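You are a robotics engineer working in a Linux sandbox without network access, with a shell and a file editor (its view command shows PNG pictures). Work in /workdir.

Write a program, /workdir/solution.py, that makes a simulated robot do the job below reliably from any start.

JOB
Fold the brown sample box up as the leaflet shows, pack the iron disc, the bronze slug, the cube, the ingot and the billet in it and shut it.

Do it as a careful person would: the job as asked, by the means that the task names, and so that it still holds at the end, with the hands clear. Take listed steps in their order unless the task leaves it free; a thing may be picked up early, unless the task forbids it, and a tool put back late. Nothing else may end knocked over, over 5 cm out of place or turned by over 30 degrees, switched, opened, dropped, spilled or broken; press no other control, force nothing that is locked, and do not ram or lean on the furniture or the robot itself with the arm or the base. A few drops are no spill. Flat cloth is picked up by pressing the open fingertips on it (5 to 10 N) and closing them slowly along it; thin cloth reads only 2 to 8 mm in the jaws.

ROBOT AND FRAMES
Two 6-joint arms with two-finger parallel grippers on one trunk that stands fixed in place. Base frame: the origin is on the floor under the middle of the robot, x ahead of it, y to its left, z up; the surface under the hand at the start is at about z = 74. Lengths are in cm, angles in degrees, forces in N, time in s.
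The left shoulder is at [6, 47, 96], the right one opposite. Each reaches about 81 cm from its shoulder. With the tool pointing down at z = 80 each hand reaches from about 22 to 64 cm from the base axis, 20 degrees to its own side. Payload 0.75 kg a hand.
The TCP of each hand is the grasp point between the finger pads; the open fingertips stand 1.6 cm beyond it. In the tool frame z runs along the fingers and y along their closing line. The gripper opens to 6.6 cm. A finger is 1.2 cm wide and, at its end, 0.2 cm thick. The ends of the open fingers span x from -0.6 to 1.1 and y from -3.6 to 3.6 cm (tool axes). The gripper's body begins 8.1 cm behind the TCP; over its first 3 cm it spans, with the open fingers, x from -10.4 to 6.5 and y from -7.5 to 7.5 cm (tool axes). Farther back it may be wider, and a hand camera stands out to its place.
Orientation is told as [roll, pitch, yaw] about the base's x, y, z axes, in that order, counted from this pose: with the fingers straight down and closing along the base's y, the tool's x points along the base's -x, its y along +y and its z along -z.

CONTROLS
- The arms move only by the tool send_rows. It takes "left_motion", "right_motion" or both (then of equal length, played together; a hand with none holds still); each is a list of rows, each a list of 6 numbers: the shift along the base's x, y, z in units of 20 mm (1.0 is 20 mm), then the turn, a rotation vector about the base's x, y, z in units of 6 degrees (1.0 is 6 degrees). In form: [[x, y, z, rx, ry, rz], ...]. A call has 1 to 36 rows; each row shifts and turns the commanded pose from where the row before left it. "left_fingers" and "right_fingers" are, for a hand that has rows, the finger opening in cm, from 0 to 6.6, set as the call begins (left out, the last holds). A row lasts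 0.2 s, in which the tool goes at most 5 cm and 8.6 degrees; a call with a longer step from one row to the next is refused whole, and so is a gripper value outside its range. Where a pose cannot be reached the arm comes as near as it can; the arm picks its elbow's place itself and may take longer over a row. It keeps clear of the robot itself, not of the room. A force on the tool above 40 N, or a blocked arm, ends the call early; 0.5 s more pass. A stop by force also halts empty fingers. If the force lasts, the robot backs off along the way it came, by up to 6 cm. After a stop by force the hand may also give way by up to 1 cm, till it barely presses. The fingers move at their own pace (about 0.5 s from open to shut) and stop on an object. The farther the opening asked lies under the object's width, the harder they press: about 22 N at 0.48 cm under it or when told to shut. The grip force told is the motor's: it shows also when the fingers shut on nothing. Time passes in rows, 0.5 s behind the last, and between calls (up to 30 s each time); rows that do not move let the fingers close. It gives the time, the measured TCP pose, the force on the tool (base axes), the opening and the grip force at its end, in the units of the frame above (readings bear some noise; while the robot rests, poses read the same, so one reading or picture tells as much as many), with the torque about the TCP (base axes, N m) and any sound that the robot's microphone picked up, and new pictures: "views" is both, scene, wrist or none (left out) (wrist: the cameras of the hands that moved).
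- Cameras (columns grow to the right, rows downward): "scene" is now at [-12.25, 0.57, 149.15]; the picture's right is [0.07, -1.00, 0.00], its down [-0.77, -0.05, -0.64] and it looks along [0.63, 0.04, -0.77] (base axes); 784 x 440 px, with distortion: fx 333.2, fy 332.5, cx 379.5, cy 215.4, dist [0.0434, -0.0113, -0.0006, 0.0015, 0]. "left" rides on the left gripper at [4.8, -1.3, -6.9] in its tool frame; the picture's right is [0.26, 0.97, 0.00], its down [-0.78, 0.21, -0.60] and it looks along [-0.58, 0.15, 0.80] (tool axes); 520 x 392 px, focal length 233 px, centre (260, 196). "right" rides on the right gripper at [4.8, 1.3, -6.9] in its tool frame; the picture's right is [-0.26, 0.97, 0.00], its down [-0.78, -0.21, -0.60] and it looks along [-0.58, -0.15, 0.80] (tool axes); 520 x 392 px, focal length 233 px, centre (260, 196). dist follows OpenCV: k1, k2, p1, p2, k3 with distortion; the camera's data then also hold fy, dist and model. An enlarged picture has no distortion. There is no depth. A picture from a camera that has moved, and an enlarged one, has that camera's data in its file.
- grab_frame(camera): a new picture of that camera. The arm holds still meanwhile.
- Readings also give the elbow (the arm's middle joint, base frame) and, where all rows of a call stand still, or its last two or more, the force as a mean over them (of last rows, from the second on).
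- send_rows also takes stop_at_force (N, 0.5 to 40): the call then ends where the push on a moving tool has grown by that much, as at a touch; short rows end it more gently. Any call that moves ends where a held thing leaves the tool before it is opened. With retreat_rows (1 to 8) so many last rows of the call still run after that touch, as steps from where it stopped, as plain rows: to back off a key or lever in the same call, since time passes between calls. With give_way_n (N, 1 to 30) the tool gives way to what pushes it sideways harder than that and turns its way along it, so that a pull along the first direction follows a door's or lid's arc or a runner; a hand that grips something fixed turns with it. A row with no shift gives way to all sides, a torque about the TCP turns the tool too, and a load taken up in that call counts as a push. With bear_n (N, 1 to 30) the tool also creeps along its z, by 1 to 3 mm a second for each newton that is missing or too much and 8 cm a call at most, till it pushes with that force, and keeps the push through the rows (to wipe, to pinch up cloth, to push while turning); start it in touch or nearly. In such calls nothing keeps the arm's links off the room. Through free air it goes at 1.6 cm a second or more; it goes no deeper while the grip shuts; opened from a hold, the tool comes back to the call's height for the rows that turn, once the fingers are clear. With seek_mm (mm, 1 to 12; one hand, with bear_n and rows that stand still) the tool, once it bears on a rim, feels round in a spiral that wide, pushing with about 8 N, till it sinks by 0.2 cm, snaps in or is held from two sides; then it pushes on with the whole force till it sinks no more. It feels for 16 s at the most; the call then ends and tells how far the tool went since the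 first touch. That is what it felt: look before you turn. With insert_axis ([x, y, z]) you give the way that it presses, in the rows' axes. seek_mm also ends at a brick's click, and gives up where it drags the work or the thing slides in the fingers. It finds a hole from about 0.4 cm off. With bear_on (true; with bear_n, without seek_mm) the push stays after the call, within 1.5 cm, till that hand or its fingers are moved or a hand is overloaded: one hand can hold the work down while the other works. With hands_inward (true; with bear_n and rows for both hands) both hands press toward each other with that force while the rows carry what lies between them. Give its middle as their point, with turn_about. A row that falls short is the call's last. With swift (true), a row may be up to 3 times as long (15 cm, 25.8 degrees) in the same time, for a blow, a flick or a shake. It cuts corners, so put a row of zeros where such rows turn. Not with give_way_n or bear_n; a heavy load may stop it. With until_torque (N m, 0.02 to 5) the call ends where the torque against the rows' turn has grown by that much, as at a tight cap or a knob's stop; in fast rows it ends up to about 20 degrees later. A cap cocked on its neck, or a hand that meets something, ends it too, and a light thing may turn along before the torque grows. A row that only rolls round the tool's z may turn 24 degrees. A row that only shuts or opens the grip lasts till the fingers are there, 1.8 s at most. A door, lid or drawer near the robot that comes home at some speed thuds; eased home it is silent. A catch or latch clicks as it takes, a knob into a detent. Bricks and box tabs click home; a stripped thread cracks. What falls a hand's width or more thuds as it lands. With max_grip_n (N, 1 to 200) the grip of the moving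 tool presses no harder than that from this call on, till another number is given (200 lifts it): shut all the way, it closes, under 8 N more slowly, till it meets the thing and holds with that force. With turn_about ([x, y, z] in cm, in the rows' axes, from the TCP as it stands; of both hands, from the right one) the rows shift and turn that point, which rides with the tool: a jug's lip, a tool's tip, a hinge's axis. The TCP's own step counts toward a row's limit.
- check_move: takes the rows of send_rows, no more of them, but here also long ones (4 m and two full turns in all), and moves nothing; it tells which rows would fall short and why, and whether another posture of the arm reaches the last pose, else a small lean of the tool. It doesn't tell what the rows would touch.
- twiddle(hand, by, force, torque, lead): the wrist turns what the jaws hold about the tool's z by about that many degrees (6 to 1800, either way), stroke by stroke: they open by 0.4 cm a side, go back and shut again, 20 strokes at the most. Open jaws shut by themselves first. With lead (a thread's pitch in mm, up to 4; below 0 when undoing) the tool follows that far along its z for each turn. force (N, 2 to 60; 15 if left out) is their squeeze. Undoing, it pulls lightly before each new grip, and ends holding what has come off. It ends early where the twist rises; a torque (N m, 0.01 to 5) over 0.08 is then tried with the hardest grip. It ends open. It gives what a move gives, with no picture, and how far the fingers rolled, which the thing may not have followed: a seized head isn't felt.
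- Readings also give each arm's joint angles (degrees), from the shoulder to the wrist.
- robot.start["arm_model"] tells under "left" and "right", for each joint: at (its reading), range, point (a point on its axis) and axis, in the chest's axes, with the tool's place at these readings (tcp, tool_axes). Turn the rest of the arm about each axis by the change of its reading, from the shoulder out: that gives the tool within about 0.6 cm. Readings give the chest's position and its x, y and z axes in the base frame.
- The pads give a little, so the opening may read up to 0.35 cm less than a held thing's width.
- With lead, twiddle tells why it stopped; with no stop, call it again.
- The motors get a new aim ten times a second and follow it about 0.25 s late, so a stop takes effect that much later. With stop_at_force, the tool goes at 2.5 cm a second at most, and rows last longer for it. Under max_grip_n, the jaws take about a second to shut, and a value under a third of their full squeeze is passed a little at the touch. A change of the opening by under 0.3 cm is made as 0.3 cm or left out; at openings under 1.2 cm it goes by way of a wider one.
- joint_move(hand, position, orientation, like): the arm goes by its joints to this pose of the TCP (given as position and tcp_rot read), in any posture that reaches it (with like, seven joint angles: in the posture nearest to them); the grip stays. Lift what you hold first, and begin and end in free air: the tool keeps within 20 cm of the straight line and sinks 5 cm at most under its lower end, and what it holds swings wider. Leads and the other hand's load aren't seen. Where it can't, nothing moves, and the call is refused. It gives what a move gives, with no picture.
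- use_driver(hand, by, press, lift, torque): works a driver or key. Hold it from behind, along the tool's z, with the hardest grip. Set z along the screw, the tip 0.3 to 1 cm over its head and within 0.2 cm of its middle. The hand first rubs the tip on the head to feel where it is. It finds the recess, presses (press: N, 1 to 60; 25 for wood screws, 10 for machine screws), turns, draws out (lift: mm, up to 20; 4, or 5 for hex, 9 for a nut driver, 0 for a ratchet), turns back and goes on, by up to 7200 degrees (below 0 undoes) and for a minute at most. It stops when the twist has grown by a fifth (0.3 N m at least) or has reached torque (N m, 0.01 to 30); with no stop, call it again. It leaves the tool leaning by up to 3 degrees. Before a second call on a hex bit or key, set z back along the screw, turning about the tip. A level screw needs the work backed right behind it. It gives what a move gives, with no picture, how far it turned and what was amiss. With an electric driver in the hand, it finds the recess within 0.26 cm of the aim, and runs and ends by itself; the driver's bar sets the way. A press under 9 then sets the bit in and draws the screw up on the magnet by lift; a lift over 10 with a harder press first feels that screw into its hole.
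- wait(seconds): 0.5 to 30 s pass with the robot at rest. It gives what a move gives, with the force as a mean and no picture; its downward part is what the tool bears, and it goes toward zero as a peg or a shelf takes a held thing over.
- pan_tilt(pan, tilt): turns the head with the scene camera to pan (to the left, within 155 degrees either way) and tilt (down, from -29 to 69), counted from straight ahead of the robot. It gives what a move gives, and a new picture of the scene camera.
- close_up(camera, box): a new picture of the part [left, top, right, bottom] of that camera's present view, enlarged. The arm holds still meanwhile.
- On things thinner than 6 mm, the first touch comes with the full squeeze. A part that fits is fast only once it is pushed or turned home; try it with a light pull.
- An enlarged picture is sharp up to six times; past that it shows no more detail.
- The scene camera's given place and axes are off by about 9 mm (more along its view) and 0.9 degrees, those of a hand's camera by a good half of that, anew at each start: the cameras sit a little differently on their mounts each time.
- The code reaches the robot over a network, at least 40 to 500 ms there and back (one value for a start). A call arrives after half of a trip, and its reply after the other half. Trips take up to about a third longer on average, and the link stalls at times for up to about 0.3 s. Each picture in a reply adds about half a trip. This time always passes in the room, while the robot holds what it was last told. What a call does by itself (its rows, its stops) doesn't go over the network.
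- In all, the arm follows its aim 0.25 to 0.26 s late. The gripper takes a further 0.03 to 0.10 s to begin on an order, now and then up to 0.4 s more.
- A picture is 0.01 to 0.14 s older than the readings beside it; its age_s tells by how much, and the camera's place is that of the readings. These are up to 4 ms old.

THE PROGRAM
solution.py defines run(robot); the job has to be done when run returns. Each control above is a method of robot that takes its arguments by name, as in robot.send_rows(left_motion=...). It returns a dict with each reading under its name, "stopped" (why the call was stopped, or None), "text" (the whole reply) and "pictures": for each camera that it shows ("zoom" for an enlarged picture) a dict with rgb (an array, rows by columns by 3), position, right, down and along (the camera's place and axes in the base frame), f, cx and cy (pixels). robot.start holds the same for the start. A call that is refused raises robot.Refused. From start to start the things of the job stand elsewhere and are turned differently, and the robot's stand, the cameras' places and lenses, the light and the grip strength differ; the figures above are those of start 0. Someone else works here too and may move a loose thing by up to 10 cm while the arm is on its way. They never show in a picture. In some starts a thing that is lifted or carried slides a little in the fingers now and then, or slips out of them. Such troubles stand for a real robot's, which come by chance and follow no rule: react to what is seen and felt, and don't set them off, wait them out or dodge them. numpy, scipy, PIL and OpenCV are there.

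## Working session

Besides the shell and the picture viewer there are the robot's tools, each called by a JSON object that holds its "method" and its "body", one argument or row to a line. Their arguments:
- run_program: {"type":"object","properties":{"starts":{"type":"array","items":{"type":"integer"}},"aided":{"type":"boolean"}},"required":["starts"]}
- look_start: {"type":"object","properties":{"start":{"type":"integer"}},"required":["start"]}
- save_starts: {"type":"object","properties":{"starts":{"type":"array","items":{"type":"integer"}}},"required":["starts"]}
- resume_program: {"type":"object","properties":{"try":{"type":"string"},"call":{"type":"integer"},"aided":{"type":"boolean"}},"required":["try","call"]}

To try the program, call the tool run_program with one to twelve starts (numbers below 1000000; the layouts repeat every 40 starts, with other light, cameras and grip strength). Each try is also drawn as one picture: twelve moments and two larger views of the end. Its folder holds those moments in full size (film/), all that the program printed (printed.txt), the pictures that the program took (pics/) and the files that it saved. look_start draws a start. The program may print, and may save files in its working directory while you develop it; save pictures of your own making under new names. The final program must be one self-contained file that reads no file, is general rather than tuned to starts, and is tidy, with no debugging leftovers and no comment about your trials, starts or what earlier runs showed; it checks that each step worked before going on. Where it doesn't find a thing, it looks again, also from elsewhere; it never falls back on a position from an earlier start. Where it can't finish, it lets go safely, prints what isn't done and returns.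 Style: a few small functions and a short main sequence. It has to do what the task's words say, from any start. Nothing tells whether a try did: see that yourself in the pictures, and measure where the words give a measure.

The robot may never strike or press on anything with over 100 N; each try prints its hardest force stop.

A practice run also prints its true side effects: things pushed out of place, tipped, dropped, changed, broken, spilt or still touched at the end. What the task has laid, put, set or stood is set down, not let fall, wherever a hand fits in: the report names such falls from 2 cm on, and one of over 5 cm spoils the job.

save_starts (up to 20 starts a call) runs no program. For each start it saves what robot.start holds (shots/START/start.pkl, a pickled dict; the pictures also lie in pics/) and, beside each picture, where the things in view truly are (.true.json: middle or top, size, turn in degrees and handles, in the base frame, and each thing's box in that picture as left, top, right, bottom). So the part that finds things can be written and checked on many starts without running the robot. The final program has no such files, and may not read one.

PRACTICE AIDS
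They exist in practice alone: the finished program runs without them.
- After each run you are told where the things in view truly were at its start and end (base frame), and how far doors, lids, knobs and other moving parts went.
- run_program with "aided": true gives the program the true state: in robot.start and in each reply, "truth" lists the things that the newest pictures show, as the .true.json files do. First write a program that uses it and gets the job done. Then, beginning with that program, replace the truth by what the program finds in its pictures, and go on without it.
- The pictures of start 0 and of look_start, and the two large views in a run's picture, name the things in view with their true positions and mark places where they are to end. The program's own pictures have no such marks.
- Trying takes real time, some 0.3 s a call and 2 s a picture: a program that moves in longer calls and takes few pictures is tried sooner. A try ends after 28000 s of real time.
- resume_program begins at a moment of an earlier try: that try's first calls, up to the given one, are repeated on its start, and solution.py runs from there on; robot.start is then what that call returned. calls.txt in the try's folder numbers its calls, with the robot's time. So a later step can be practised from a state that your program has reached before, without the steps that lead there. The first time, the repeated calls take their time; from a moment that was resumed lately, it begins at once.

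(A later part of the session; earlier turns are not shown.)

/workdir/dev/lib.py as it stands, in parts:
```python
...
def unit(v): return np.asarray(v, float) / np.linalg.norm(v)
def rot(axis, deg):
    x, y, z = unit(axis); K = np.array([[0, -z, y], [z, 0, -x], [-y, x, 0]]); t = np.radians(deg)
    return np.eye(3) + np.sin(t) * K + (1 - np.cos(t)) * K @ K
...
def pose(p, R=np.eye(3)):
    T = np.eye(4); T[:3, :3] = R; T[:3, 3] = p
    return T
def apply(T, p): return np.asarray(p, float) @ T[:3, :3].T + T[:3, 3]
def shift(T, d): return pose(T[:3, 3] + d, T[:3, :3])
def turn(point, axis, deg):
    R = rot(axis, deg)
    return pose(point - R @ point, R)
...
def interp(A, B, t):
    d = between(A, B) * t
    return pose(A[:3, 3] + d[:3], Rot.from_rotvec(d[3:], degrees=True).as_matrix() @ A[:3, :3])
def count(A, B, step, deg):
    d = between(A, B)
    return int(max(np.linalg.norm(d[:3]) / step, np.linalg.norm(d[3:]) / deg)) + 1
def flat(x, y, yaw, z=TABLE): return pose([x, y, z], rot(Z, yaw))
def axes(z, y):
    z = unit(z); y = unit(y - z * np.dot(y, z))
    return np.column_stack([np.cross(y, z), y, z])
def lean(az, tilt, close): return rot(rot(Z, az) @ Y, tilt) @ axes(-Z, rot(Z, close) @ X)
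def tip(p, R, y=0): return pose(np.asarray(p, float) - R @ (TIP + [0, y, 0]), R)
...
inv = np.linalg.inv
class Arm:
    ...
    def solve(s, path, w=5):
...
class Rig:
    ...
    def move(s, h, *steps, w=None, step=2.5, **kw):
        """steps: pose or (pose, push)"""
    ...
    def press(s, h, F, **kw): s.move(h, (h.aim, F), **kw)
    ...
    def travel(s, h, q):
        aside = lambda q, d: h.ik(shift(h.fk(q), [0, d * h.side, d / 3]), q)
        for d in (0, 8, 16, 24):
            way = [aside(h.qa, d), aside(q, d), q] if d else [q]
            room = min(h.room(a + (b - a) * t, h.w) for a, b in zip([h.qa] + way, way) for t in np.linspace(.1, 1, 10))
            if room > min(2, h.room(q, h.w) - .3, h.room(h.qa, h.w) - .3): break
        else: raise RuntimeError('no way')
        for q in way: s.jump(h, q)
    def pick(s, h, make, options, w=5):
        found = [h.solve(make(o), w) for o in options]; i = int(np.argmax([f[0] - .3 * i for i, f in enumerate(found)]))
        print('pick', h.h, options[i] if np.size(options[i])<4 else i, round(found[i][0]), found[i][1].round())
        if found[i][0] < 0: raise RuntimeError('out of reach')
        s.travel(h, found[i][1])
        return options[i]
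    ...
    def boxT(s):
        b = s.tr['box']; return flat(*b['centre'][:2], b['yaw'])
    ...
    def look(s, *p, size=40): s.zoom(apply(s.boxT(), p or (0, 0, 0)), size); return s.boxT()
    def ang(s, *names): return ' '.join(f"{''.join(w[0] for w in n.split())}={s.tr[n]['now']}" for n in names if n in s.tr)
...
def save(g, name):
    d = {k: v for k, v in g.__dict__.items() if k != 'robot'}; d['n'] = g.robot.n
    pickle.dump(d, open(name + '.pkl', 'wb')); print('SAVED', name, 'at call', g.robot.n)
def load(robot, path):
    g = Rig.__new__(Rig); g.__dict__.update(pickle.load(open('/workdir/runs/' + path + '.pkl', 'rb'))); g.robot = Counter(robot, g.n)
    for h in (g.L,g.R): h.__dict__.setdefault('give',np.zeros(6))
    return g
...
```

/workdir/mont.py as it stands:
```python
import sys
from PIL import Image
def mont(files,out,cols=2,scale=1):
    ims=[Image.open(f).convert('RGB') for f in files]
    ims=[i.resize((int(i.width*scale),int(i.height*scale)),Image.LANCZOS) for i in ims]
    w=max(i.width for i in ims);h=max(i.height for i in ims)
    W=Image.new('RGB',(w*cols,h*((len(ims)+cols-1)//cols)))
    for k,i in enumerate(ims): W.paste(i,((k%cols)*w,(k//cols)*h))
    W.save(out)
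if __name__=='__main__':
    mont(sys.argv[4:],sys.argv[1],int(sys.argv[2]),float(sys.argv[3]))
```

```bash
cd /workdir; cat dev/lib.py; cat dev/ops2.py
```

```text
import pickle
import numpy as np
from scipy.spatial.transform import Rotation as Rot
np.set_printoptions(precision=2,suppress=True,linewidth=170)
X, Y, Z = np.eye(3)
DOWN = np.diag([-1.0, 1.0, -1.0])
TABLE = 74.0
TIP = np.array([0.35, 0, 1.7])
AXES = (Z, Y, Y, Z, Y, Z)
LINKS = np.array([[0, 0, 0], [5.95, 0, 30], [0, 0, 30], [0, 0, 0], [0, 0, 0], [0, 0, 19.97]])
LIMITS = np.array([[-175, -104, 2, -175, -105, -175], [175, 70, 178, 175, 126, 175]])
STIFF = np.array([2.5, 6, 6, 1.2, 2.5, 0.3])
HULL = np.array([[-.5, -5, -8, 3.5], [-.5, 0, -8, 3.5], [-.5, 5, -8, 3.5], [4.3, 0, -8, 2.5], [-8, 0, -11, 3.5], [0, 0, -13, 4], [0, 0, -19, 4]])

def unit(v): return np.asarray(v, float) / np.linalg.norm(v)
def rot(axis, deg):
    x, y, z = unit(axis); K = np.array([[0, -z, y], [z, 0, -x], [-y, x, 0]]); t = np.radians(deg)
    return np.eye(3) + np.sin(t) * K + (1 - np.cos(t)) * K @ K
def rotvec(R): return Rot.from_matrix(R).as_rotvec(degrees=True)
def pose(p, R=np.eye(3)):
    T = np.eye(4); T[:3, :3] = R; T[:3, 3] = p
    return T
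def apply(T, p): return np.asarray(p, float) @ T[:3, :3].T + T[:3, 3]
def shift(T, d): return pose(T[:3, 3] + d, T[:3, :3])
def turn(point, axis, deg):
    R = rot(axis, deg)
    return pose(point - R @ point, R)
def between(A, B): return np.r_[B[:3, 3] - A[:3, 3], rotvec(B[:3, :3] @ A[:3, :3].T)]
def interp(A, B, t):
    d = between(A, B) * t
    return pose(A[:3, 3] + d[:3], Rot.from_rotvec(d[3:], degrees=True).as_matrix() @ A[:3, :3])
def count(A, B, step, deg):
    d = between(A, B)
    return int(max(np.linalg.norm(d[:3]) / step, np.linalg.norm(d[3:]) / deg)) + 1
def flat(x, y, yaw, z=TABLE): return pose([x, y, z], rot(Z, yaw))
def axes(z, y):
    z = unit(z); y = unit(y - z * np.dot(y, z))
    return np.column_stack([np.cross(y, z), y, z])
def lean(az, tilt, close): return rot(rot(Z, az) @ Y, tilt) @ axes(-Z, rot(Z, close) @ X)
def tip(p, R, y=0): return pose(np.asarray(p, float) - R @ (TIP + [0, y, 0]), R)
def wrap(a): return (a + 180) % 360 - 180
inv = np.linalg.inv

class Arm:
    def __init__(s, name, r):
        s.h = name; s.side = 1 if name == 'left' else -1
        s.sign = np.array([-s.side, 1, 1, -s.side, 1, -s.side]); s.shoulder = np.array([6, 47 * s.side, 96.0])
        s.offs = np.zeros(6); s.slack = np.zeros(6); s.give = np.zeros(6); s.push = np.zeros(3)
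        s.read(r); s.settle()
    def chain(s, q):
        R = np.eye(3); P = [s.shoulder]; A = []
        for a, d, l in zip(AXES, q, LINKS):
            A.append(R @ a); R = R @ rot(a, d); P.append(P[-1] + R @ l)
        return pose(P[-1], R), np.array(P[:-1]), np.array(A)
    def fk(s, q): return s.chain(q)[0]
    def ik(s, T, near):
        w = T[:3, 3] - LINKS[5, 2] * T[:3, 2] - s.shoulder; a = np.linalg.norm(LINKS[1]); b = LINKS[2, 2]
        d = min(np.linalg.norm(w), a + b - 1e-3); slope = np.arctan2(np.hypot(*w[:2]), w[2])
        up = slope - np.arccos((a * a + d * d - b * b) / (2 * a * d)); fore = slope + np.arccos((b * b + d * d - a * a) / (2 * b * d))
        up -= np.arctan2(LINKS[1, 0], LINKS[1, 2]); q = np.degrees([np.arctan2(w[1], w[0]), up, fore - up])
        M = (rot(Z, q[0]) @ rot(Y, q[1] + q[2])).T @ T[:3, :3]
        e = np.degrees([np.arctan2(M[1, 2], M[0, 2]), np.arccos(np.clip(M[2, 2], -1, 1)), np.arctan2(M[2, 1], -M[2, 0])])
        Q = [np.r_[q, near[3:] + wrap(e - near[3:])] for e in (e, e * [1, -1, 1] + [180, 0, 180])]
        return min(Q, key=lambda q: np.abs(q - near).sum())
    def read(s, r):
        s.told = pose(r[s.h + '_position'], Rot.from_euler('xyz', r[s.h + '_tcp_rot'], degrees=True).as_matrix() @ DOWN)
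        s.q = s.ik(s.told, np.delete(r[s.h + '_joint angles'], 2) * s.sign) + s.offs; s.T = s.fk(s.q)
        s.w = r[s.h + '_gripper_width']; s.F = np.array(r[s.h + '_ft_force']); s.grip = r[s.h + '_finger_force']
    def settle(s): s.cmd = s.told; s.qa = s.q; s.aim = s.T
    def order(s, q):
        T, P, A = s.chain(q); d = np.linalg.norm((P[4] - P[0])[:2]); J = np.cross(A, T[:3, 3] - P)
        sag = np.array([0, .2 + .0235 * d, .37, -.02 * J[3, 2], -.1, 0]); band = np.array([.18, .55 + .0135 * d, .5, .22, .33, .2])
        give = J @ s.push / 100 / STIFF
        load = np.clip(give / .15, -1, 1)
        s.slack = np.clip(s.slack + (q - s.qa) / .15, -1, 1) * (1 - abs(load)) + load; s.qa = q; s.aim = T
        return q - s.offs - sag + band * s.slack + give
    def rows(s, T):
        C = s.fk(s.order(s.ik(T, s.qa))); n = count(s.cmd, C, 4.8, 8.4)
        row = between(s.cmd, C) / [2, 2, 2, 6, 6, 6] / n; s.cmd = C
        return [row.tolist()] * n
    def hull(s, q, w=5):
        T, P, _ = s.chain(q)
        H = np.vstack([HULL] + [[[0, k * (w / 2 + 1.2), -3.5, 2.2], [.3, k * (w / 2 + .4), 0, 1]] for k in (1, -1)])
        return np.vstack([np.c_[apply(T, H[:, :3]), H[:, 3]]] + [np.r_[P[4] + (P[2] - P[4]) * t, 4] for t in (.2, .4, .6)])
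    def room(s, q, w=5):
        H = s.hull(q, w); O = s.other.hull(s.other.q, s.other.w)
        arm = (np.linalg.norm(H[:, None, :3] - O[:, :3], axis=2) - H[:, None, 3] - O[:, 3]).min()
        deck = (np.hypot(np.maximum(H[:, 0] - 19.5, 0), np.maximum(H[:, 2] - 83.3, 0)) - H[:, 3]).min() - 2
        return min(arm, deck, (H[:7, 2] - H[:7, 3]).min() - TABLE)
    def solve(s, path, w=5):
        best = (-1e9, None)
        for near in ([0, 0, 0, 0, 60, 0], [0, 0, 0, 0, -60, 0]):
            q = np.array(near, float); Q = []
            for T in path: q = s.ik(T, q); Q.append(q)
            Q = np.array(Q)
            m = min(20, (Q - LIMITS[0]).min(), (LIMITS[1] - Q).min(), np.abs(Q[:, 4]).min() - 10, Q[:, 2].min() - 30, 6 * min(s.room(q, w) for q in Q))
            if m > best[0]: best = (m, Q[0])
        return best

class Rig:
    def __init__(s, robot):
        s.robot = robot; s.r = robot.start; s.L = Arm('left', s.r); s.R = Arm('right', s.r); s.L.other = s.R; s.R.other = s.L
        s.tr = {}; s.note(s.r); s.cam = {k: v for k, v in s.r['pictures']['scene'].items() if k != 'rgb'}
    def note(s, r):
        for t in r.get('truth', []): s.tr[t['name'].replace('brown sample box', '').strip() or 'box'] = t
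    def took(s, r, *moved):
        s.r = r; s.note(r); s.L.read(r); s.R.read(r)
        for l in r['text'].split('\n'):
            if 'sound' in l or 'click' in l or 'heard' in l or 'short' in l: print(l[:200])
        if r['stopped']:
            for h in moved: h.settle()
            raise RuntimeError('STOP ' + r['stopped'][:200])
    def move(s, h, *steps, w=None, step=2.5, **kw):
        """steps: pose or (pose, push)"""
        rows = []
        for st in steps:
            T, F = st if isinstance(st, tuple) else (st, h.push)
            A, F0 = h.aim, h.push; n = max(count(A, T, step, min(6, 6 * step)), int(np.linalg.norm(F - F0) / 6) + 1)
            for t in np.arange(1, n + 1) / n: h.push = F0 + (F - F0) * t; rows += h.rows(interp(A, T, t))
        if w is not None: kw[h.h + '_fingers'] = float(w)
        for i in range(0, len(rows), 36): s.took(s.robot.send_rows(**{h.h + '_motion': rows[i:i + 36]}, **kw), h)
    def press(s, h, F, **kw): s.move(h, (h.aim, F), **kw)
    def jump(s, h, q):
        h.push = 0 * Z; c = h.order(q); h.cmd = h.fk(c)
        s.took(s.robot.joint_move(hand=h.h, position=h.cmd[:3, 3].tolist(), like=np.insert(c * h.sign, 2, 0).tolist(),
               orientation=Rot.from_matrix(h.cmd[:3, :3] @ DOWN).as_euler('xyz', degrees=True).tolist()), h)
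    def travel(s, h, q):
        aside = lambda q, d: h.ik(shift(h.fk(q), [0, d * h.side, d / 3]), q)
        for d in (0, 8, 16, 24):
            way = [aside(h.qa, d), aside(q, d), q] if d else [q]
            room = min(h.room(a + (b - a) * t, h.w) for a, b in zip([h.qa] + way, way) for t in np.linspace(.1, 1, 10))
            if room > min(2, h.room(q, h.w) - .3, h.room(h.qa, h.w) - .3): break
        else: raise RuntimeError('no way')
        for q in way: s.jump(h, q)
    def pick(s, h, make, options, w=5):
        found = [h.solve(make(o), w) for o in options]; i = int(np.argmax([f[0] - .3 * i for i, f in enumerate(found)]))
        print('pick', h.h, options[i] if np.size(options[i])<4 else i, round(found[i][0]), found[i][1].round())
        if found[i][0] < 0: raise RuntimeError('out of reach')
        s.travel(h, found[i][1])
        return options[i]
    # ---- dev only
    def boxT(s):
        b = s.tr['box']; return flat(*b['centre'][:2], b['yaw'])
    def zoom(s, p, size=30):
        c = s.cam; d = np.array(p) - c['position']; z = d @ c['along']; u = c['cx'] + c['f'] * (d @ c['right']) / z; v = c['cy'] + c['f'] * (d @ c['down']) / z; k = c['f'] * size / z / 2
        r = s.robot.close_up(camera='scene', box=[int(u - k), int(v - k * .56), int(u + k), int(v + k * .56)]); s.note(r); return r
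    def look(s, *p, size=40): s.zoom(apply(s.boxT(), p or (0, 0, 0)), size); return s.boxT()
    def ang(s, *names): return ' '.join(f"{''.join(w[0] for w in n.split())}={s.tr[n]['now']}" for n in names if n in s.tr)
    def log(s, tag, h, *names, at=(0,0,0)):
        s.look(*at); b=s.tr['box']
        print(f"{tag} #{s.robot.n} e", (h.T[:3, 3] - h.aim[:3, 3]).round(1), 'F', h.F.round(), 'w', h.w, 'box', b['centre'], b['yaw'], s.ang(*names))
class Counter:
    def __init__(s, robot, n=0): s.__dict__.update(robot=robot, n=n, start=robot.start, Refused=robot.Refused)
    def __getattr__(s, k):
        f = getattr(s.robot, k)
        def call(**a):
            r = f(**a); s.n += 1; return r
        return call
def save(g, name):
    d = {k: v for k, v in g.__dict__.items() if k != 'robot'}; d['n'] = g.robot.n
    pickle.dump(d, open(name + '.pkl', 'wb')); print('SAVED', name, 'at call', g.robot.n)
def load(robot, path):
    g = Rig.__new__(Rig); g.__dict__.update(pickle.load(open('/workdir/runs/' + path + '.pkl', 'rb'))); g.robot = Counter(robot, g.n)
    for h in (g.L,g.R): h.__dict__.setdefault('give',np.zeros(6))
    return g
def rig0(robot):
    g = Rig(Counter(robot)); g.R.offs = np.array([-1.57, -0.21, 0.09, 3.92, 0.42, -1.82]); g.L.offs = np.array([0.3, 0.44, -0.54, -1.2, 0.57, 1.51]) * g.L.sign
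    for h in (g.L, g.R): h.read(g.r); h.settle()
    return g
from lib import *
CARD=.29
def lift(g,h,dz=9):
    g.move(h,(h.aim,0*Z),shift(h.aim,Z),step=.5); g.move(h,shift(h.aim,(dz-1)*Z))
def park(g,h): g.travel(h,h.solve([pose([26,h.side*42,104],axes(-Z,Y))])[1])
def land(g,h,T,w,P):
    g.move(h,shift(T,Z),w=w); g.move(h,T,(T,-P*Z),step=.4)
def drag(g,h,A,B,P,mu=.32):
    S=inv(A)@h.aim; d=(B@S-A@S)[:3,3]; F=-P*Z+mu*(P+5)*unit(d); n=count(A@S,B@S,1,4)
    g.move(h,(h.aim,F),*[interp(A,B,(i+1)/n)@S for i in range(n)])
    g.move(h,(pose(np.r_[h.T[:2,3],h.aim[2,3]],h.T[:3,:3]),-P*Z))
def slide(g,h,A,B,spots,P,mu,w):
    S=spots[g.pick(h,lambda i:[shift(A@spots[i],8*Z)]+[interp(A,B,t)@spots[i] for t in np.linspace(0,1,8)],range(len(spots)))]
    land(g,h,A@S,w,P); drag(g,h,A,B,P,mu); lift(g,h)
def hold(g,h,p,w=5,P=20,to=None):
    B=g.look(*p); p=apply(B,p); az=np.degrees(np.arctan2(*(h.shoulder-p)[1::-1]))
    make=lambda o:tip(p,lean(az,o[0],az+o[1]))
    T=make(g.pick(h,lambda o:[shift(make(o),9*Z),make(o)]+([] if to is None else [to@inv(B)@make(o)]),[(t,c) for t in (30,36,42) for c in (-90,90)]))
    land(g,h,T,w,P)
    if to is not None: drag(g,h,B,to,P)
FOLDS={'right side':((9.15,0),(1,0),4.48),'left side':((-9.15,0),(-1,0),4.48),'right lid wing':((8.8,21.5),(1,0),3.55),'left lid wing':((-8.8,21.5),(-1,0),3.55),'lid flap':((0,27.9),(0,1),3.6),'inner wall':((0,-13.34),(0,-1),4.21)}
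```

```bash
cd /workdir; cat dev/vis.py; cat dev/ops.py; cat runs/032_start0/solution.py; cat runs/035_start0/solution.py; cat dev/cal0.py; ls runs/044_start0 runs/044_start0/pics | head -40
```

```text
import cv2
from kin import *
CARD=0.27
def mirror(pts): return pts+[(-x,y) for x,y in pts[::-1]]
HALF=[(3.35,-17.55),(3.5,-17.87),(6.6,-17.87),(6.75,-17.55),(8.57,-17.55),(8.82,-13.34),(8.82,-12.68),(9.2,-12.68),(9.2,-7.85),(9.45,-7.85),(9.45,-13.62),(12.43,-13.62),(13.43,-11.65),(13.43,-7.85),(13.63,-7.85),(13.63,7.85),(13.43,7.85),(13.43,11.05),(12.43,13.0),(9.45,13.0),(9.45,7.85),(9.12,7.85),(9.12,12.65),(8.75,12.65),(8.75,13.25),(9.4,13.4),(10.2,14.0),(11.1,15.0),(12.35,17.25),(12.35,25.75),(8.75,27.15),(8.75,27.87),(8.2,27.87),(7.05,31.5)]
OUTLINE=np.array(mirror(HALF))
SLOTS=[np.array([(a,-7.68),(a,-7.25),(b,-7.25),(b,-7.68)]) for a,b in((3.15,6.87),(-6.87,-3.15))]
def cam_pose(c): return pose(c['position'],Rot.from_matrix(np.column_stack([c['right'],c['down'],c['along']])).as_matrix())
def project(c,C,P):
    Q=(P-C[:3,3])@C[:3,:3]; z=np.maximum(Q[...,2],1e-3); x=Q[...,0]/z; y=Q[...,1]/z
    if c.get('dist') is not None:
        k1,k2,p1,p2,k3=c['dist']; r=np.minimum(x*x+y*y,3); s=1+r*(k1+r*(k2+r*k3))
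        x,y=x*s+2*p1*x*y+p2*(r+2*x*x),y*s+p1*(r+2*y*y)+2*p2*x*y
    return np.stack([c['cx']+c['f']*x,c['cy']+c.get('fy',c['f'])*y],-1)
def apply(T,P): return np.asarray(P)@T[:3,:3].T+T[:3,3]
def nudge(T,v): return T@pose(v[:3],Rot.from_rotvec(np.radians(v[3:6])).as_matrix())
def sample(img,uv):
    sh=uv.shape[:-1]; m=uv.reshape(-1,sh[-1],2).astype(np.float32)
    return cv2.remap(img,m,None,cv2.INTER_LINEAR,borderMode=cv2.BORDER_REPLICATE).reshape(sh+img.shape[2:])
def flat_edges(step=0.35):
    P=[];N=[];I=[]
    for k,poly in enumerate([OUTLINE]+SLOTS):
        for i,(a,b) in enumerate(zip(poly,np.roll(poly,-1,0))):
            L=np.linalg.norm(b-a); d=(b-a)/L
            if L<.6 or (9.1<abs(a[0])<9.5 and abs(d[0])<.01): continue
            n=int(L/step)
            for t in (np.arange(n)+.5)/n:
                if min(t,1-t)*L>.15: P.append(np.r_[a+(b-a)*t,CARD]); N.append([d[1],-d[0],0]); I.append(k*100+i)
    return np.array(P),np.array(N),np.array(I)
def fit_flat(c,C,ranges=(30,16,8,4,3),dbg=None):
    """C: camera pose in the box frame"""
    P0,N0,I0=flat_edges(); rgb=c['rgb'].astype(np.float32); h,w=rgb.shape[:2]
    red=cv2.GaussianBlur(rgb[...,0],(0,0),.7)
    dark=cv2.morphologyEx((rgb.max(2)<55).astype(np.uint8),cv2.MORPH_OPEN,np.ones((7,7)))
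    dark=cv2.dilate(dark,np.ones((9,9))).astype(np.float32)
    C0=C.copy(); x=np.zeros(6)
    for r in ranges:
        C=nudge(C0,x); uv=project(c,C,P0); z=(P0-C[:3,3])@C[:3,2]
        ok=(z>3)&(uv[:,0]>3)&(uv[:,0]<w-4)&(uv[:,1]>3)&(uv[:,1]<h-4)
        if r>5: ok&=I0<100
        P,N,uv,I=P0[ok],N0[ok],uv[ok],I0[ok]
        if len(P)<20: return None
        t=project(c,C,P+np.cross(N,[0,0,.05]))-uv; n=np.c_[t[:,1],-t[:,0]]; n/=np.linalg.norm(n,axis=1)[:,None]
        n*=np.sign(((project(c,C,P+.05*N)-uv)*n).sum(1))[:,None]
        s=np.arange(-r,r+.1,.5); pts=uv[:,None]+s[None,:,None]*n[:,None]
        pr=sample(red,pts); g=(pr[:,:-2]-pr[:,2:])*(sample(dark,pts)[:,1:-1]<.1)
        k=np.clip(g.argmax(1),1,g.shape[1]-2); i=np.arange(len(k)); a,b,cc=g[i,k-1],g[i,k],g[i,k+1]
        off=s[k+1]+.25*np.clip((a-cc)/np.minimum(a-2*b+cc,-1e-3),-1,1); good=(b>8)&(a>0)&(cc>0)
        tgt=uv+off[:,None]*n; P,n,tgt,I=P[good],n[good],tgt[good],I[good]
        f=lambda x:((project(c,nudge(C0,x),P)-tgt)*n).sum(1)
        for it in range(8):
            e=f(x); J=np.array([(f(x+d*1e-3)-e)/1e-3 for d in np.eye(6)]).T
            wt=1/(1+(e/max(.5,r/2*.6**it))**2); H=J.T@(J*wt[:,None])+np.eye(6)*.05
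            x=x-np.linalg.solve(H,J.T@(wt*e)+.05*x)
    C=nudge(C0,x); e=f(x)
    if dbg is not None:
        im=c['rgb'][...,::-1].copy()
        for p,ee in zip(project(c,C,P),e): cv2.circle(im,tuple(np.round(p).astype(int).tolist()),1,(255,0,0) if abs(ee)<1 else (0,0,255),-1)
        dbg.append(im)
    return C,np.linalg.inv(H),(np.abs(e)<1).sum(),np.median(np.abs(e)),e,I,P
from arm import *
def apply(T,p): return T[:3,:3]@np.asarray(p,float)+T[:3,3]
def flat(x,y,yaw,z=74): return pose([x,y,z],rot(Z,yaw))
def lift(g,h,dz=8,**kw): g.go(h,shift(h.aim,dz*Z),**kw)
def park(g,h):
    s=1 if h is g.L else -1; T=pose([30,s*42,104],axes(-Z,Y)); g.jump(h,h.solve([T])[1])
def slide(g,h,A,B,spots,P,mu,w):
    """press at one of the spots (poses in the thing's frame) and take the thing from A to B"""
    n=len(line(A@spots[0],B@spots[0],3))
    way=lambda S,n:[interp(A,B,t)@S for t in np.linspace(0,1,n+1)]
    i=g.pick(h,lambda i:[shift(A@spots[i],8*Z)]+way(spots[i],n),list(range(len(spots)))); S=spots[i]
    g.go(h,shift(A@S,Z),w=w);g.go(h,A@S,step=.4);g.press(h,-P*Z)
    d=(B@S-A@S)[:3,3]; h.push=-P*Z+mu*P*unit(d)
    g.play({h:way(S,3*n)});g.log('slid',h)
    h.aim=pose(np.r_[h.T[:2,3],h.aim[2,3]],h.T[:3,:3]);g.press(h,-P*Z);g.press(h,0*Z);lift(g,h,1,step=.4);lift(g,h)
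def look(g,*p,size=35): g.zoom(apply(g.boxT(),p or (0,0,0)),size); return g.boxT()
def ear_pinch(g,h,s,top=45):
    B=look(g); name='right side' if s>0 else 'left side'; out=s*B[:3,0]
    def P(o,x,z,roll,w):
        return tip(apply(B,(s*x,9.6,z)),rot(np.cross(out,Z),roll)@axes(-Z,o[0]*out)@rot(Y,o[1]),-o[0]*w/2)
    def inner(t):
        p=apply(np.linalg.inv(B)@h.T,TIP-[0,o[0]*h.w/2,0]); print(t,np.array([s*p[0],p[2],h.w,h.grip,h.F[2]]))
    o=g.pick(h,lambda o:[P(o,9,8,0,5)]+[P(o,9,0,a,4) for a in range(0,top+1,9)],[(k,l) for l in (0,12,-12) for k in (1,-1)])
    g.go(h,P(o,9.25,1.5,-2.5,4.8),w=4.8,max_grip_n=200);g.go(h,P(o,9.25,.25,-2.5,4.8),step=.4);g.press(h,-6*Z);inner('press')
    g.go(h,P(o,9.45,.2,-2.5,4),w=0,max_grip_n=7,step=.06);inner('close')
    h.push=-15*Z;g.go(h,P(o,9.45,0,.5,4),step=.1);inner('seat')
    h.push=-5*Z;g.go(h,h.aim,w=0,max_grip_n=200);inner('grip')
    T=h.aim; g.play({h:[turn(T,apply(B,(s*9.15,0,.14)),np.cross(out,Z),a) for a in np.linspace(0,top,14)]});look(g);g.log('top',h,name)
    h.push=0*Z;g.play({h:[turn(T,apply(B,(s*9.15,0,.14)),np.cross(out,Z),a) for a in np.linspace(top,top-22,6)]})
    g.go(h,h.aim,w=4.5);g.go(h,shift(h.aim,-3*h.aim[:3,2]),step=.7);lift(g,h);look(g);g.log('free',h,name)
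def lean(az,tilt,close):
    """hand leans toward azimuth az by tilt; closing line is azimuth close before the lean"""
    return rot(rot(Z,az)@Y,tilt)@axes(-Z,rot(Z,close)@X)
def reach(g,h,path):
    sc,q=h.solve(path); print('reach',h.h,round(sc),q.round()); g.jump(h,q)
def hold(g,h,p,R,w=4,P=12):
    T=tip(p,R); reach(g,h,[shift(T,9*Z),T]); g.go(h,shift(T,Z),w=w); g.go(h,T,step=.4); g.press(h,-P*Z)
def release(g,h,dz=9):
    g.press(h,0*Z); lift(g,h,1,step=.5); lift(g,h,dz-1)
def through(g,h,poses,step=.6,**kw):
    path=[];A=h.aim
    for B in poses: path+=line(A,B,step); A=B
    g.play({h:path},**kw)
def snap(g,size=45,p=(0,0,2)): look(g,*p,size=size)
def forced(g,h,steps,w=None,**kw):
    """steps: (pose, push, rows)"""
    rows=[]
    for T,F,n in steps:
        A,F0=h.aim,h.push
        for t in np.arange(1,n+1)/n: h.push=F0+(F-F0)*t; rows+=h.rows([interp(A,T,t)])
    if w is not None: kw[h.h+'_fingers']=w
    g.moving=[h]
    for i in range(0,len(rows),36): g.took(g.robot.send_rows(**{h.h+'_motion':rows[i:i+36]},**kw))
import sys; sys.path.insert(0,'/workdir/dev')
from ops import *
def side(g,s,tilt):
    h=g.R; B=g.boxT(); name='right side' if s>0 else 'left side'; out=s*B[:3,0]
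    def P(k,u,z,t=tilt): return tip(apply(B,(s*(9.15+u),2.5,z)),rot(X,18)@rot(np.cross(Z,out),t)@axes(-Z,k*out),k*3.3)
    way=[(5.3,.4),(4.0,.45),(3.4,1.7),(2.3,2.8),(.1,3.5),(-1.8,3.1),(-3.2,1.8),(-3.4,1.0)]
    k=g.pick(h,lambda k:[P(k,5.3,9)]+[P(k,*w) for w in way],[1,-1]); g.go(h,P(k,5.3,1.5),w=6.6)
    for w in way:
        g.go(h,P(k,*w),step=.5); look(g); g.log(str(w),h,name)
    g.press(h,-5*Z);look(g); g.log('press',h,name);h.push=0*Z
    through(g,h,[P(k,-2,4),P(k,0,7),P(k,0,9)],1);look(g); g.log('free',h,name)
def run(robot):
    g=load(robot,'030_start0/a'); R=g.R; L=g.L
    park(g,R)
    B=look(g); hold(g,L,apply(B,(0,-4.5,.29)),lean(110,32,20),6,18); g.log('hold',L)
    L.push=L.push+5*unit([1.5,4,0]);g.go(L,shift(L.aim,[1.5,4,0]),step=.7);g.press(L,-22*Z);look(g);g.log('hold',L);save(g,'h')
    side(g,-1,0)
    side(g,1,5)
    save(g,'a')
import sys; sys.path.insert(0,'/workdir/dev')
from ops2 import *
def side(g,s,tilt,lx,F,n,first):
    h=g.R; B=g.look(); name='right side' if s>0 else 'left side'; out=s*B[:3,0]; k=1
    def P(u,z,t=tilt): return tip(apply(B,(s*(9.15+u),1,z)),rot(X,lx)@rot(np.cross(Z,out),t)@axes(-Z,k*out),k*2)
    if first: g.pick(h,lambda o:[P(5.3,9),P(5,0)],[0])
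    g.move(h,P(5.3,1.5),w=4); print('--',tilt,lx,F,n)
    def step(u,z,f,d,n,pr=True):
        g.move(h,(P(u,z),-f*out-d*Z),step=n)
        if pr: g.look(); p=apply(inv(g.boxT())@h.T,TIP+[0,k*2,0]); print(u,z,f,'tip',np.array([s*p[0]-9.15,p[2]]),h.F.round(),g.tr['box']['yaw'],g.tr[name]['now'])
    step(5.3,.05,0,0,.4,0);step(4.2,.05,3,0,.2);step(4.2,.05,F,0,1);step(4.2,.3,F,-2,.15);step(4.2,1.0,F,-2,n)
    g.move(h,(P(5.5,1),0*Z),P(5.5,2),step=.5)
def run(robot):
    g=rig0(robot); R=g.R; L=g.L
    park(g,R)
    b=g.tr['round robin board'];A=flat(*b['centre'][:2],b['yaw'],75)
    slide(g,L,A,shift(A,[2,13,0]),[tip([0,0,0],axes(-Z,k*Y)) for k in (1,-1)],22,.5,6.6)
    park(g,L)
    for i in range(2): slide(g,R,g.look(),flat(40,-11,180),[tip([x,10.4,.29],axes(-Z,k*Y)) for k in (1,-1) for x in (8,-8)],12,.32,6.2)
    g.log('b',R);park(g,R);save(g,'placed')
    hold(g,L,(3,-3,CARD),to=flat(37,-12,180));g.log('hold',L);save(g,'h')
    side(g,-1,0,0,10,.4,1)
    side(g,-1,-8,0,10,.4,0)
    side(g,-1,8,0,10,.4,0)
    side(g,-1,0,0,3,1,0)
from mot import *
from vis import *
from scipy.optimize import least_squares
def calibrate(g,h,B,poses):
    L=[]
    for T in poses:
        g.go(h,T,views='wrist'); c=g.r['pictures'][h.h]; C0=np.linalg.inv(B)@cam_pose(c); best=None
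        for d in ([0,0],[3,0],[-3,0],[0,3],[0,-3]):
            f=fit_flat(c,nudge(C0,np.r_[0,0,0,d,0]))
            if f and (best is None or f[2]>best[2]): best=f
        print('view',best[2:4])
        L.append((h.q-h.offs,B@best[0],np.linalg.inv(read_pose(g.r,h.h))@cam_pose(c)))
    def res(x):
        o=[]
        for q,C,M in L:
            Tm=h.kin.fk(q+x[:6]); Tt=C@np.linalg.inv(nudge(M,x[6:12]))
            o.append(np.r_[Tt[:3,3]-Tm[:3,3],np.degrees(rotvec(Tt[:3,:3]@Tm[:3,:3].T))*.3])
        return np.r_[np.ravel(o),x*np.r_[[.04]*6,[.2]*3,[.15]*3]]
    s=least_squares(res,np.zeros(12)); print(h.h,s.x,s.fun[:-12].std())
    h.offs=s.x[:6]; h.mount=nudge(L[0][2],s.x[6:]); h.qa=h.qa+h.offs; h.aim=h.kin.fk(h.qa)
runs/044_start0:
calls.txt
film
film.png
pics
printed.txt
solution.py

runs/044_start0/pics:
037_zoom.json
037_zoom.png
049_zoom.json
049_zoom.png
052_zoom.json
052_zoom.png
054_zoom.json
054_zoom.png
056_zoom.json
056_zoom.png
```

View /workdir/start0/pics/000_scene.png

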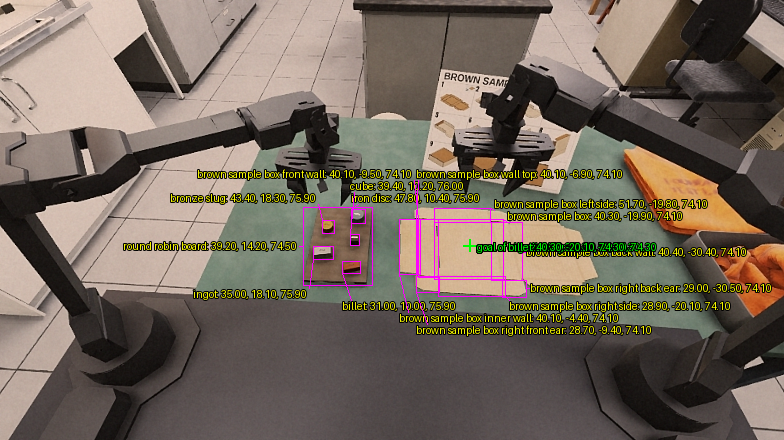

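```bash
cd /workdir; ls -t pics | head -60; ls runs; cat shots/0/pics/000_scene.true.json | head -c 5000
```

```text
a.png
m.png
rect.png
m1.png
b.png
m0.png
002_start0
003_start0
004_start0
004_start5
005_start0
006_start0
006_start10
006_start4
007_start0
008_start0
009_start0
010_start0
011_start0
012_start0
013_start0
014_start0
015_start0
016_start0
017_start0
018_start0
019_start0
019_start4
020_start0
021_start0
022_start0
023_start0
024_start0
025_start0
026_start0
027_start0
028_start0
029_start0
030_start0
031_start0
032_start0
033_start0
034_start0
035_start0
036_start0
037_start0
038_start0
039_start0
040_start0
041_start0
042_start0
043_start0
044_start0
{"time_s": 0.0, "things": [{"name": "brown sample box", "centre": [40.3, -19.9, 74.1], "size": [18.3, 16.3, 0.3], "yaw": -179.0, "tilt": 0, "foot_top_z": [74.0, 74.3], "box": [434, 219, 503, 279]}, {"name": "iron disc", "centre": [47.8, 10.4, 75.9], "size": [4.2, 4.2, 1.8], "yaw": -101.0, "tilt": 0, "foot_top_z": [75.0, 76.8], "box": [351, 209, 365, 223]}, {"name": "brown sample box inside", "top": [40.3, -20.1, 74.3], "size": [15.6, 12.6], "yaw": -179.0}, {"name": "bronze slug", "centre": [43.4, 18.3, 75.9], "size": [3.2, 3.2, 1.8], "yaw": -94.0, "tilt": 0, "foot_top_z": [75.0, 76.8], "box": [322, 220, 334, 233]}, {"name": "cube", "centre": [39.4, 10.2, 76.0], "size": [2.2, 2.2, 2.1], "yaw": -87.0, "tilt": 0, "foot_top_z": [75.0, 77.1], "box": [350, 234, 359, 245]}, {"name": "ingot", "centre": [35.0, 18.1, 75.9], "size": [5.0, 2.8, 1.8], "yaw": -80.0, "tilt": 0, "foot_top_z": [75.0, 76.8], "box": [313, 246, 333, 259]}, {"name": "billet", "centre": [31.0, 10.0, 75.9], "size": [4.2, 1.8, 1.8], "yaw": -73.0, "tilt": 0, "foot_top_z": [75.0, 76.8], "box": [342, 261, 360, 273]}, {"name": "round robin board", "centre":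 [39.2, 14.2, 74.5], "size": [16.0, 24.0, 1.0], "yaw": -89.0, "tilt": 0, "foot_top_z": [74.0, 75.0], "box": [303, 207, 372, 285]}, {"name": "brown sample box inner wall", "centre": [40.1, -4.4, 74.1], "handles": [[40.0, -3.0, 74.1]], "moves": "turns", "axis": [1.0, 0.01, 0.0], "pivot": [40.1, -6.6, 74.1], "now": 0.0, "shut_open": [90.0, 0.0], "box": [399, 219, 417, 274]}, {"name": "brown sample box right side", "centre": [28.9, -20.1, 74.1], "moves": "turns", "axis": [-0.01, 1.0, 0.0], "pivot": [31.1, -20.1, 74.1], "now": 0.0, "shut_open": [90.0, 0.0], "box": [438, 276, 505, 296]}, {"name": "brown sample box right front ear", "centre": [28.7, -9.4, 74.1], "handles": [[29.1, -7.2, 74.1]], "moves": "turns", "axis": [1.0, 0.01, 0.0], "pivot": [28.7, -12.3, 74.1], "now": -0.0, "shut_open": [90.0, 0.0], "box": [416, 276, 439, 292]}, {"name": "brown sample box wall top", "centre": [40.1, -6.9, 74.1], "moves": "turns", "axis": [1.0, 0.01, 0.0], "pivot": [40.1, -7.3, 74.1], "now": -0.0, "shut_open": [90.0, 0.0], "box": [416, 219, 420, 274]}, {"name": "brown sample box front wall", "centre": [40.1, -9.5, 74.1], "moves": "turns", "axis": [1.0, 0.01, 0.0], "pivot": [40.2, -11.8, 74.1], "now": -0.0, "shut_open": [90.0, 0.0], "box": [418, 219, 438, 277]}, {"name": "brown sample box right back ear", "centre": [29.0, -30.5, 74.1], "handles": [[29.5, -32.4, 74.1]], "moves": "turns", "axis": [-1.0, -0.01, 0.0], "pivot": [28.9, -27.9, 74.1], "now": 0.0, "shut_open": [90.0, 0.0], "box": [502, 280, 526, 297]}, {"name": "brown sample box back wall", "centre": [40.4, -30.4, 74.1], "moves": "turns", "axis": [-1.0, -0.01, 0.0], "pivot": [40.4, -28.1, 74.1], "now": -0.0, "shut_open": [90.0, 0.0], "box": [491, 222, 522, 280]}, {"name": "brown sample box left side", "centre": [51.7, -19.8, 74.1],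 "moves": "turns", "axis": [0.01, -1.0, 0.0], "pivot": [49.4, -19.8, 74.1], "now": 0.0, "shut_open": [90.0, 0.0], "box": [434, 208, 490, 222]}]}
```

```bash
cd /workdir; ls runs/002_start0/pics runs/003_start0/pics | head -40; cat runs/002_start0/solution.py | head -30; python3 -c "
import json
for s in (0,1,2):
    d=json.load(open(f'shots/{s}/pics/000_scene.true.json'))
    print([t['name'] for t in d['things']])
"; tail -30 runs/044_start0/printed.txt
```

```text
runs/002_start0/pics:
000_left.json
000_left.png
000_right.json
000_right.png
000_scene.json
000_scene.png
001_scene.json
001_scene.png
002_zoom.json
002_zoom.png
003_zoom.json
003_zoom.png
004_zoom.json
004_zoom.png
005_zoom.json
005_zoom.png
006_zoom.json
006_zoom.png
007_zoom.json
007_zoom.png
008_zoom.json
008_zoom.png
009_zoom.json
009_zoom.png
010_zoom.json
010_zoom.png

runs/003_start0/pics:
000_left.json
000_left.png
000_right.json
000_right.png
000_scene.json
000_scene.png
029_right.json
029_right.png
029_scene.json
029_scene.png
041_right.json
import numpy as np
from PIL import Image
def run(robot):
    n=8
    r=robot.send_rows(left_motion=[[0,1.2,0.5,0,0,0]]*n, right_motion=[[0,-1.8,0.2,0,0,0]]*n, views='scene')
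    print(r['text'])
    r=robot.close_up(camera='scene',box=[420,60,590,200])
    print(r['text'])
    for b in ([425,70,505,135],[495,70,585,135],[420,125,505,200],[490,125,580,200]):
        r=robot.close_up(camera='scene',box=b)
    r=robot.close_up(camera='scene',box=[390,190,610,310])
    r=robot.close_up(camera='scene',box=[390,200,510,300])
    r=robot.close_up(camera='scene',box=[490,200,610,300])
    r=robot.close_up(camera='scene',box=[290,200,390,295])
['brown sample box', 'iron disc', 'brown sample box inside', 'bronze slug', 'cube', 'ingot', 'billet', 'round robin board', 'brown sample box inner wall', 'brown sample box right side', 'brown sample box right front ear', 'brown sample box wall top', 'brown sample box front wall', 'brown sample box right back ear', 'brown sample box back wall', 'brown sample box left side']
['brown sample box', 'iron disc', 'brown sample box inside', 'bronze slug', 'cube', 'ingot', 'billet', 'round robin board', 'brown sample box front wall', 'brown sample box wall top', 'brown sample box inner wall', 'brown sample box left front ear', 'brown sample box left side', 'brown sample box right front ear', 'brown sample box right side', 'brown sample box back wall']
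['brown sample box', 'iron disc', 'brown sample box inside', 'bronze slug', 'cube', 'ingot', 'billet', 'brown sample box front wall', 'brown sample box wall top', 'brown sample box inner wall', 'brown sample box right front ear', 'brown sample box right side', 'brown sample box left front ear', 'brown sample box left side', 'round robin board', 'brown sample box back wall']
pick right -1 20 [  9.  11. 120.   7.  49.   5.]
-1.5999999999999996 in/out [-1.96  0.21  3.65  0.03] w 5.62 5.9 [ 2.  1. 29.] 1.0
5 in/out [-1.31  0.22  3.59  0.45] w 4.9 17.8 [ 2. -2. 31.] 7.5
10 in/out [-1.1   0.26  3.47  0.86] w 4.6 10.8 [-1. -5. 22.] 12.8
14 in/out [-1.04  0.28  2.91  1.07] w 4.03 0.0 [ 1. -1. 19.] 0.1
Traceback (most recent call last):
  File "solution.py", line 25, in run
    pinch(g,R,'lid flap',0,28,20)
    ~~~~~^^^^^^^^^^^^^^^^^^^^^^^^
  File "solution.py", line 22, in pinch
    g.move(h,(h.aim,0*Z),w=6.6);lift(g,h);show('free')
    ~~~~~~^^^^^^^^^^^^^^^^^^^^^
  File "/workdir/dev/lib.py", line 121, in move
    for i in range(0, len(rows), 36): s.took(s.robot.send_rows(**{h.h + '_motion': rows[i:i + 36]}, **kw), h)
                                      ~~~~~~^^^^^^^^^^^^^^^^^^^^^^^^^^^^^^^^^^^^^^^^^^^^^^^^^^^^^^^^^^^^^^^^^
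  File "/workdir/dev/lib.py", line 112, in took
    raise RuntimeError('STOP ' + r['stopped'][:200])
RuntimeError: STOP stopped in row 2 (right hand): the force on the tool passed its limit at 46 N (the readings are from after the stop); the commanded pose is now the measured one
```

```bash
cd /workdir; python3 mont.py pics/m.png 2 0.8 runs/002_start0/pics/003_zoom.png runs/002_start0/pics/004_zoom.png runs/002_start0/pics/005_zoom.png runs/002_start0/pics/006_zoom.png runs/002_start0/pics/007_zoom.png runs/002_start0/pics/002_zoom.png; python3 -c "
from PIL import Image; print(Image.open('pics/m.png').size)"
```

```text
(1254, 1062)
```

View /workdir/pics/m.png

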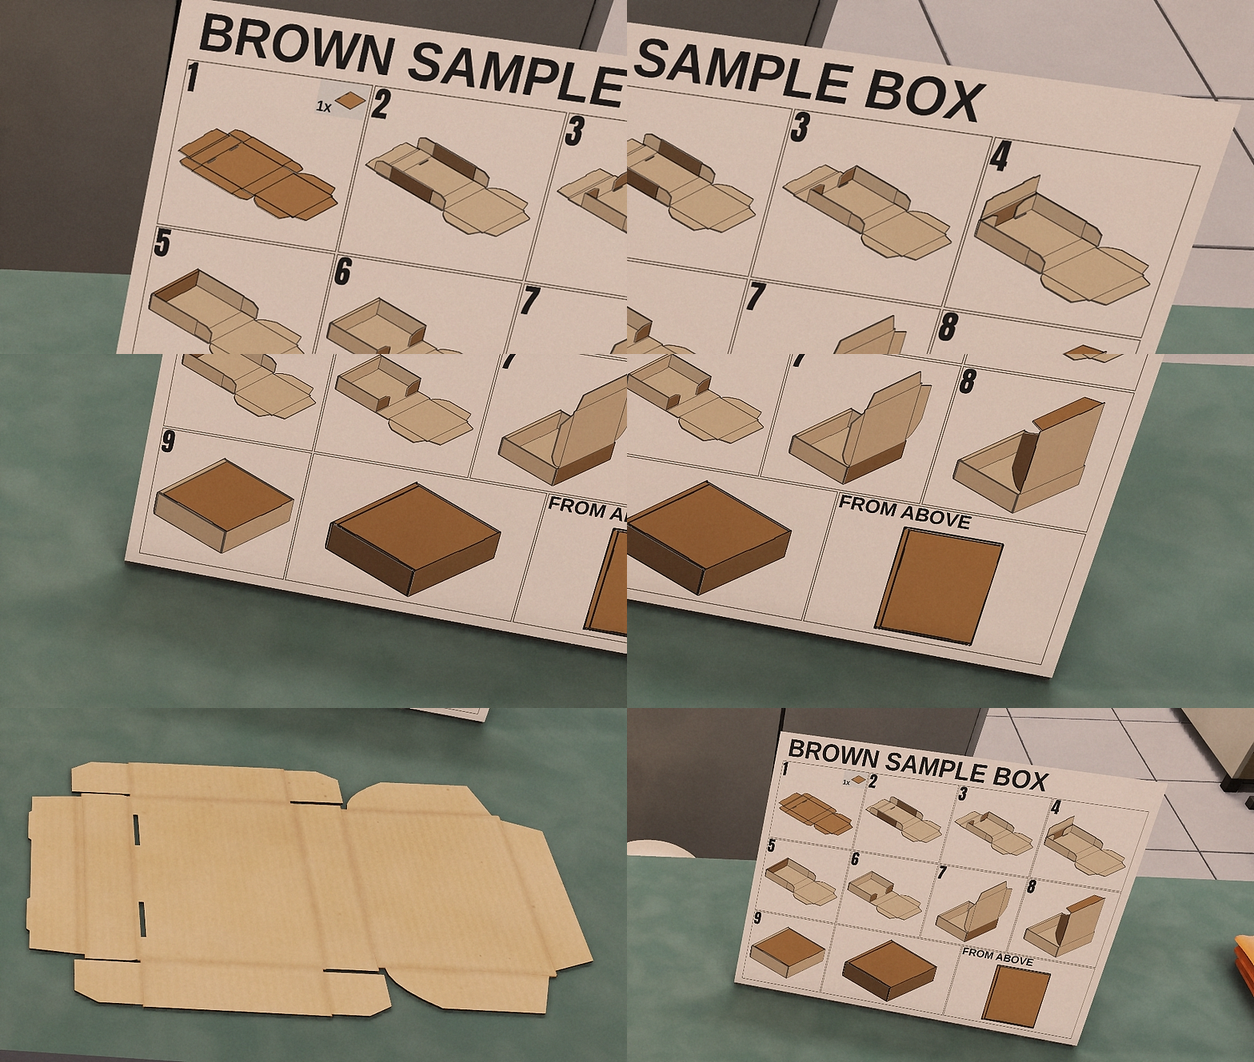

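```bash
cd /workdir; cat > dev/ops2.py <<'EOF'
from lib import *
CARD=.29
HINGES={'front wall':('floor',(0,-8.16),-Y),'wall top':('front wall',(0,-12.66),-Y),'inner wall':('wall top',(0,-13.34),-Y),
        'back wall':('floor',(0,8.16),Y),'lid':('back wall',(0,12.66),Y),'lid flap':('lid',(0,27.9),Y)}
SIDES={1:'right',-1:'left'}
for s,n in SIDES.items():
    HINGES.update({n+' side':('floor',(9.15*s,0),s*X),n+' front ear':(n+' side',(0,-7.82),-Y),n+' back ear':(n+' side',(0,7.82),Y),n+' lid wing':('lid',(8.8*s,0),s*X)})
def bend(name,deg):
    _,p,out=HINGES[name]
    return turn(np.r_[p,CARD/2],np.cross(out,Z),deg)
def frame(g,name,**k):
    if name=='floor': return g.boxT()
    return frame(g,HINGES[name][0])@bend(name,k.get('deg',g.tr.get(name,{'now':0})['now']))
def allang(g): return g.ang(*HINGES)
def show(g,tag,h=None,at=((0,-8,0),(0,16,3))):
    for p in at: g.look(*p)
    b=g.tr['box']
    print(f"{tag} #{g.robot.n}",'' if h is None else f"e{(h.T[:3,3]-h.aim[:3,3]).round(1)} F{h.F.round()} w{h.w}",b['centre'],b['yaw'],b['tilt'],' '.join(f"{''.join(w[0] for w in n.split())}={g.tr[n]['now']:.0f}" for n in HINGES if n in g.tr and abs(g.tr[n]['now'])>1.5))
def lift(g,h,dz=9):
    g.move(h,(h.aim,0*Z),shift(h.aim,Z),step=.5); g.move(h,shift(h.aim,(dz-1)*Z))
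def park(g,h): g.travel(h,h.solve([pose([26,h.side*42,104],axes(-Z,Y))])[1])
def land(g,h,T,w,P):
    g.move(h,shift(T,Z),w=w); g.move(h,T,(T,-P*Z),step=.4)
def drag(g,h,A,B,P,mu=.32):
    S=inv(A)@h.aim; d=(B@S-A@S)[:3,3]; F=-P*Z+mu*(P+5)*unit(d); n=count(A@S,B@S,1,4)
    g.move(h,(h.aim,F),*[interp(A,B,(i+1)/n)@S for i in range(n)])
    g.move(h,(pose(np.r_[h.T[:2,3],h.aim[2,3]],h.T[:3,:3]),-P*Z))
def slide(g,h,A,B,spots,P,mu,w):
    S=spots[g.pick(h,lambda i:[shift(A@spots[i],8*Z)]+[interp(A,B,t)@spots[i] for t in np.linspace(0,1,8)],range(len(spots)))]
    land(g,h,A@S,w,P); drag(g,h,A,B,P,mu); lift(g,h)
def hold(g,h,p,w=5,P=20,to=None,tilts=(30,36,42),az=None):
    B=g.look(*p); p=apply(B,p)
    if az is None: az=np.degrees(np.arctan2(*(h.shoulder-p)[1::-1]))
    make=lambda o:tip(p,lean(az,o[0],az+o[1]))
    T=make(g.pick(h,lambda o:[shift(make(o),9*Z),make(o)]+([] if to is None else [to@inv(B)@make(o)]),[(t,c) for t in tilts for c in (-90,90)]))
    land(g,h,T,w,P)
    if to is not None: drag(g,h,B,to,P)
def ear_pinch(g,h,s,top=45,grip=200):
    B=g.look(); name=SIDES[s]+' side'
    def P(o,x,z,roll,w): return B@tip((s*x,9.6,z),rot(-s*Y,roll)@axes(-Z,o[0]*s*X)@rot(Y,o[1]),-o[0]*w/2)
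    o=g.pick(h,lambda o:[P(o,9,8,0,5)]+[P(o,9,0,a,4) for a in range(0,top+1,9)],[(k,l) for l in (0,12,-12) for k in (1,-1)])
    g.move(h,P(o,9.25,1.5,-2.5,4.8),w=4.8,max_grip_n=200); T=P(o,9.25,.25,-2.5,4.8); g.move(h,T,(T,-6*Z),step=.4)
    g.move(h,P(o,9.45,.2,-2.5,4),w=0,max_grip_n=7,step=.1)
    T=P(o,9.45,0,.5,4); g.move(h,(T,-15*Z),step=.2); g.press(h,-5*Z,w=0,max_grip_n=grip)
    arc=lambda a:B@bend(name,a)@inv(B)@T
    g.move(h,*[arc(a) for a in np.linspace(3,top,14)]); show(g,'top',h,[(0,0,0)])
    g.move(h,*[(arc(a),0*Z) for a in np.linspace(top-4,top-22,5)])
    g.move(h,h.aim,w=4.5); g.move(h,shift(h.aim,-3*h.aim[:3,2]),step=.7); lift(g,h)
def sweep(g,h,s):
    B=g.look(); tilt=5 if s>0 else 0
    def P(k,u,z): return B@tip((s*(9.15+u),2.5,z),rot(X,-18)@rot(s*Y,tilt)@axes(-Z,k*s*X),k*3.3)
    way=[(5.3,.4),(4.0,.45),(3.4,1.7),(2.3,2.8),(.1,3.5),(-1.8,3.1),(-3.2,1.8)]
    k=g.pick(h,lambda k:[P(k,5.3,9)]+[P(k,*w) for w in way],[1,-1]); g.move(h,P(k,5.3,1.5),w=6.6)
    g.move(h,*[P(k,*w) for w in way],step=.5); show(g,'swept',h,[(0,0,0)])
    g.move(h,P(k,-2,4),P(k,0,7),P(k,0,9),step=1)
EOF
cat > solution.py <<'EOF'
import sys; sys.path.insert(0,'/workdir/dev')
from ops2 import *
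def run(robot):
    g=load(robot,'035_start0/placed'); R=g.R; L=g.L
    slide(g,R,g.look(),flat(42,-13,180),[tip([x,10.4,.29],axes(-Z,k*Y)) for k in (1,-1) for x in (8,-8)],12,.32,6.2)
    for s in (-1,1): ear_pinch(g,R,s,grip=12); show(g,'free')
    park(g,R); save(g,'creased')
    hold(g,L,(0,-4.5,CARD),6,22,to=flat(42,-11,180)); show(g,'hold',L)
    for s in (-1,1): sweep(g,R,s); show(g,'free')
    lift(g,L); park(g,L); park(g,R); show(g,'end'); save(g,'sides')
EOF
```

```text
(no output)
```

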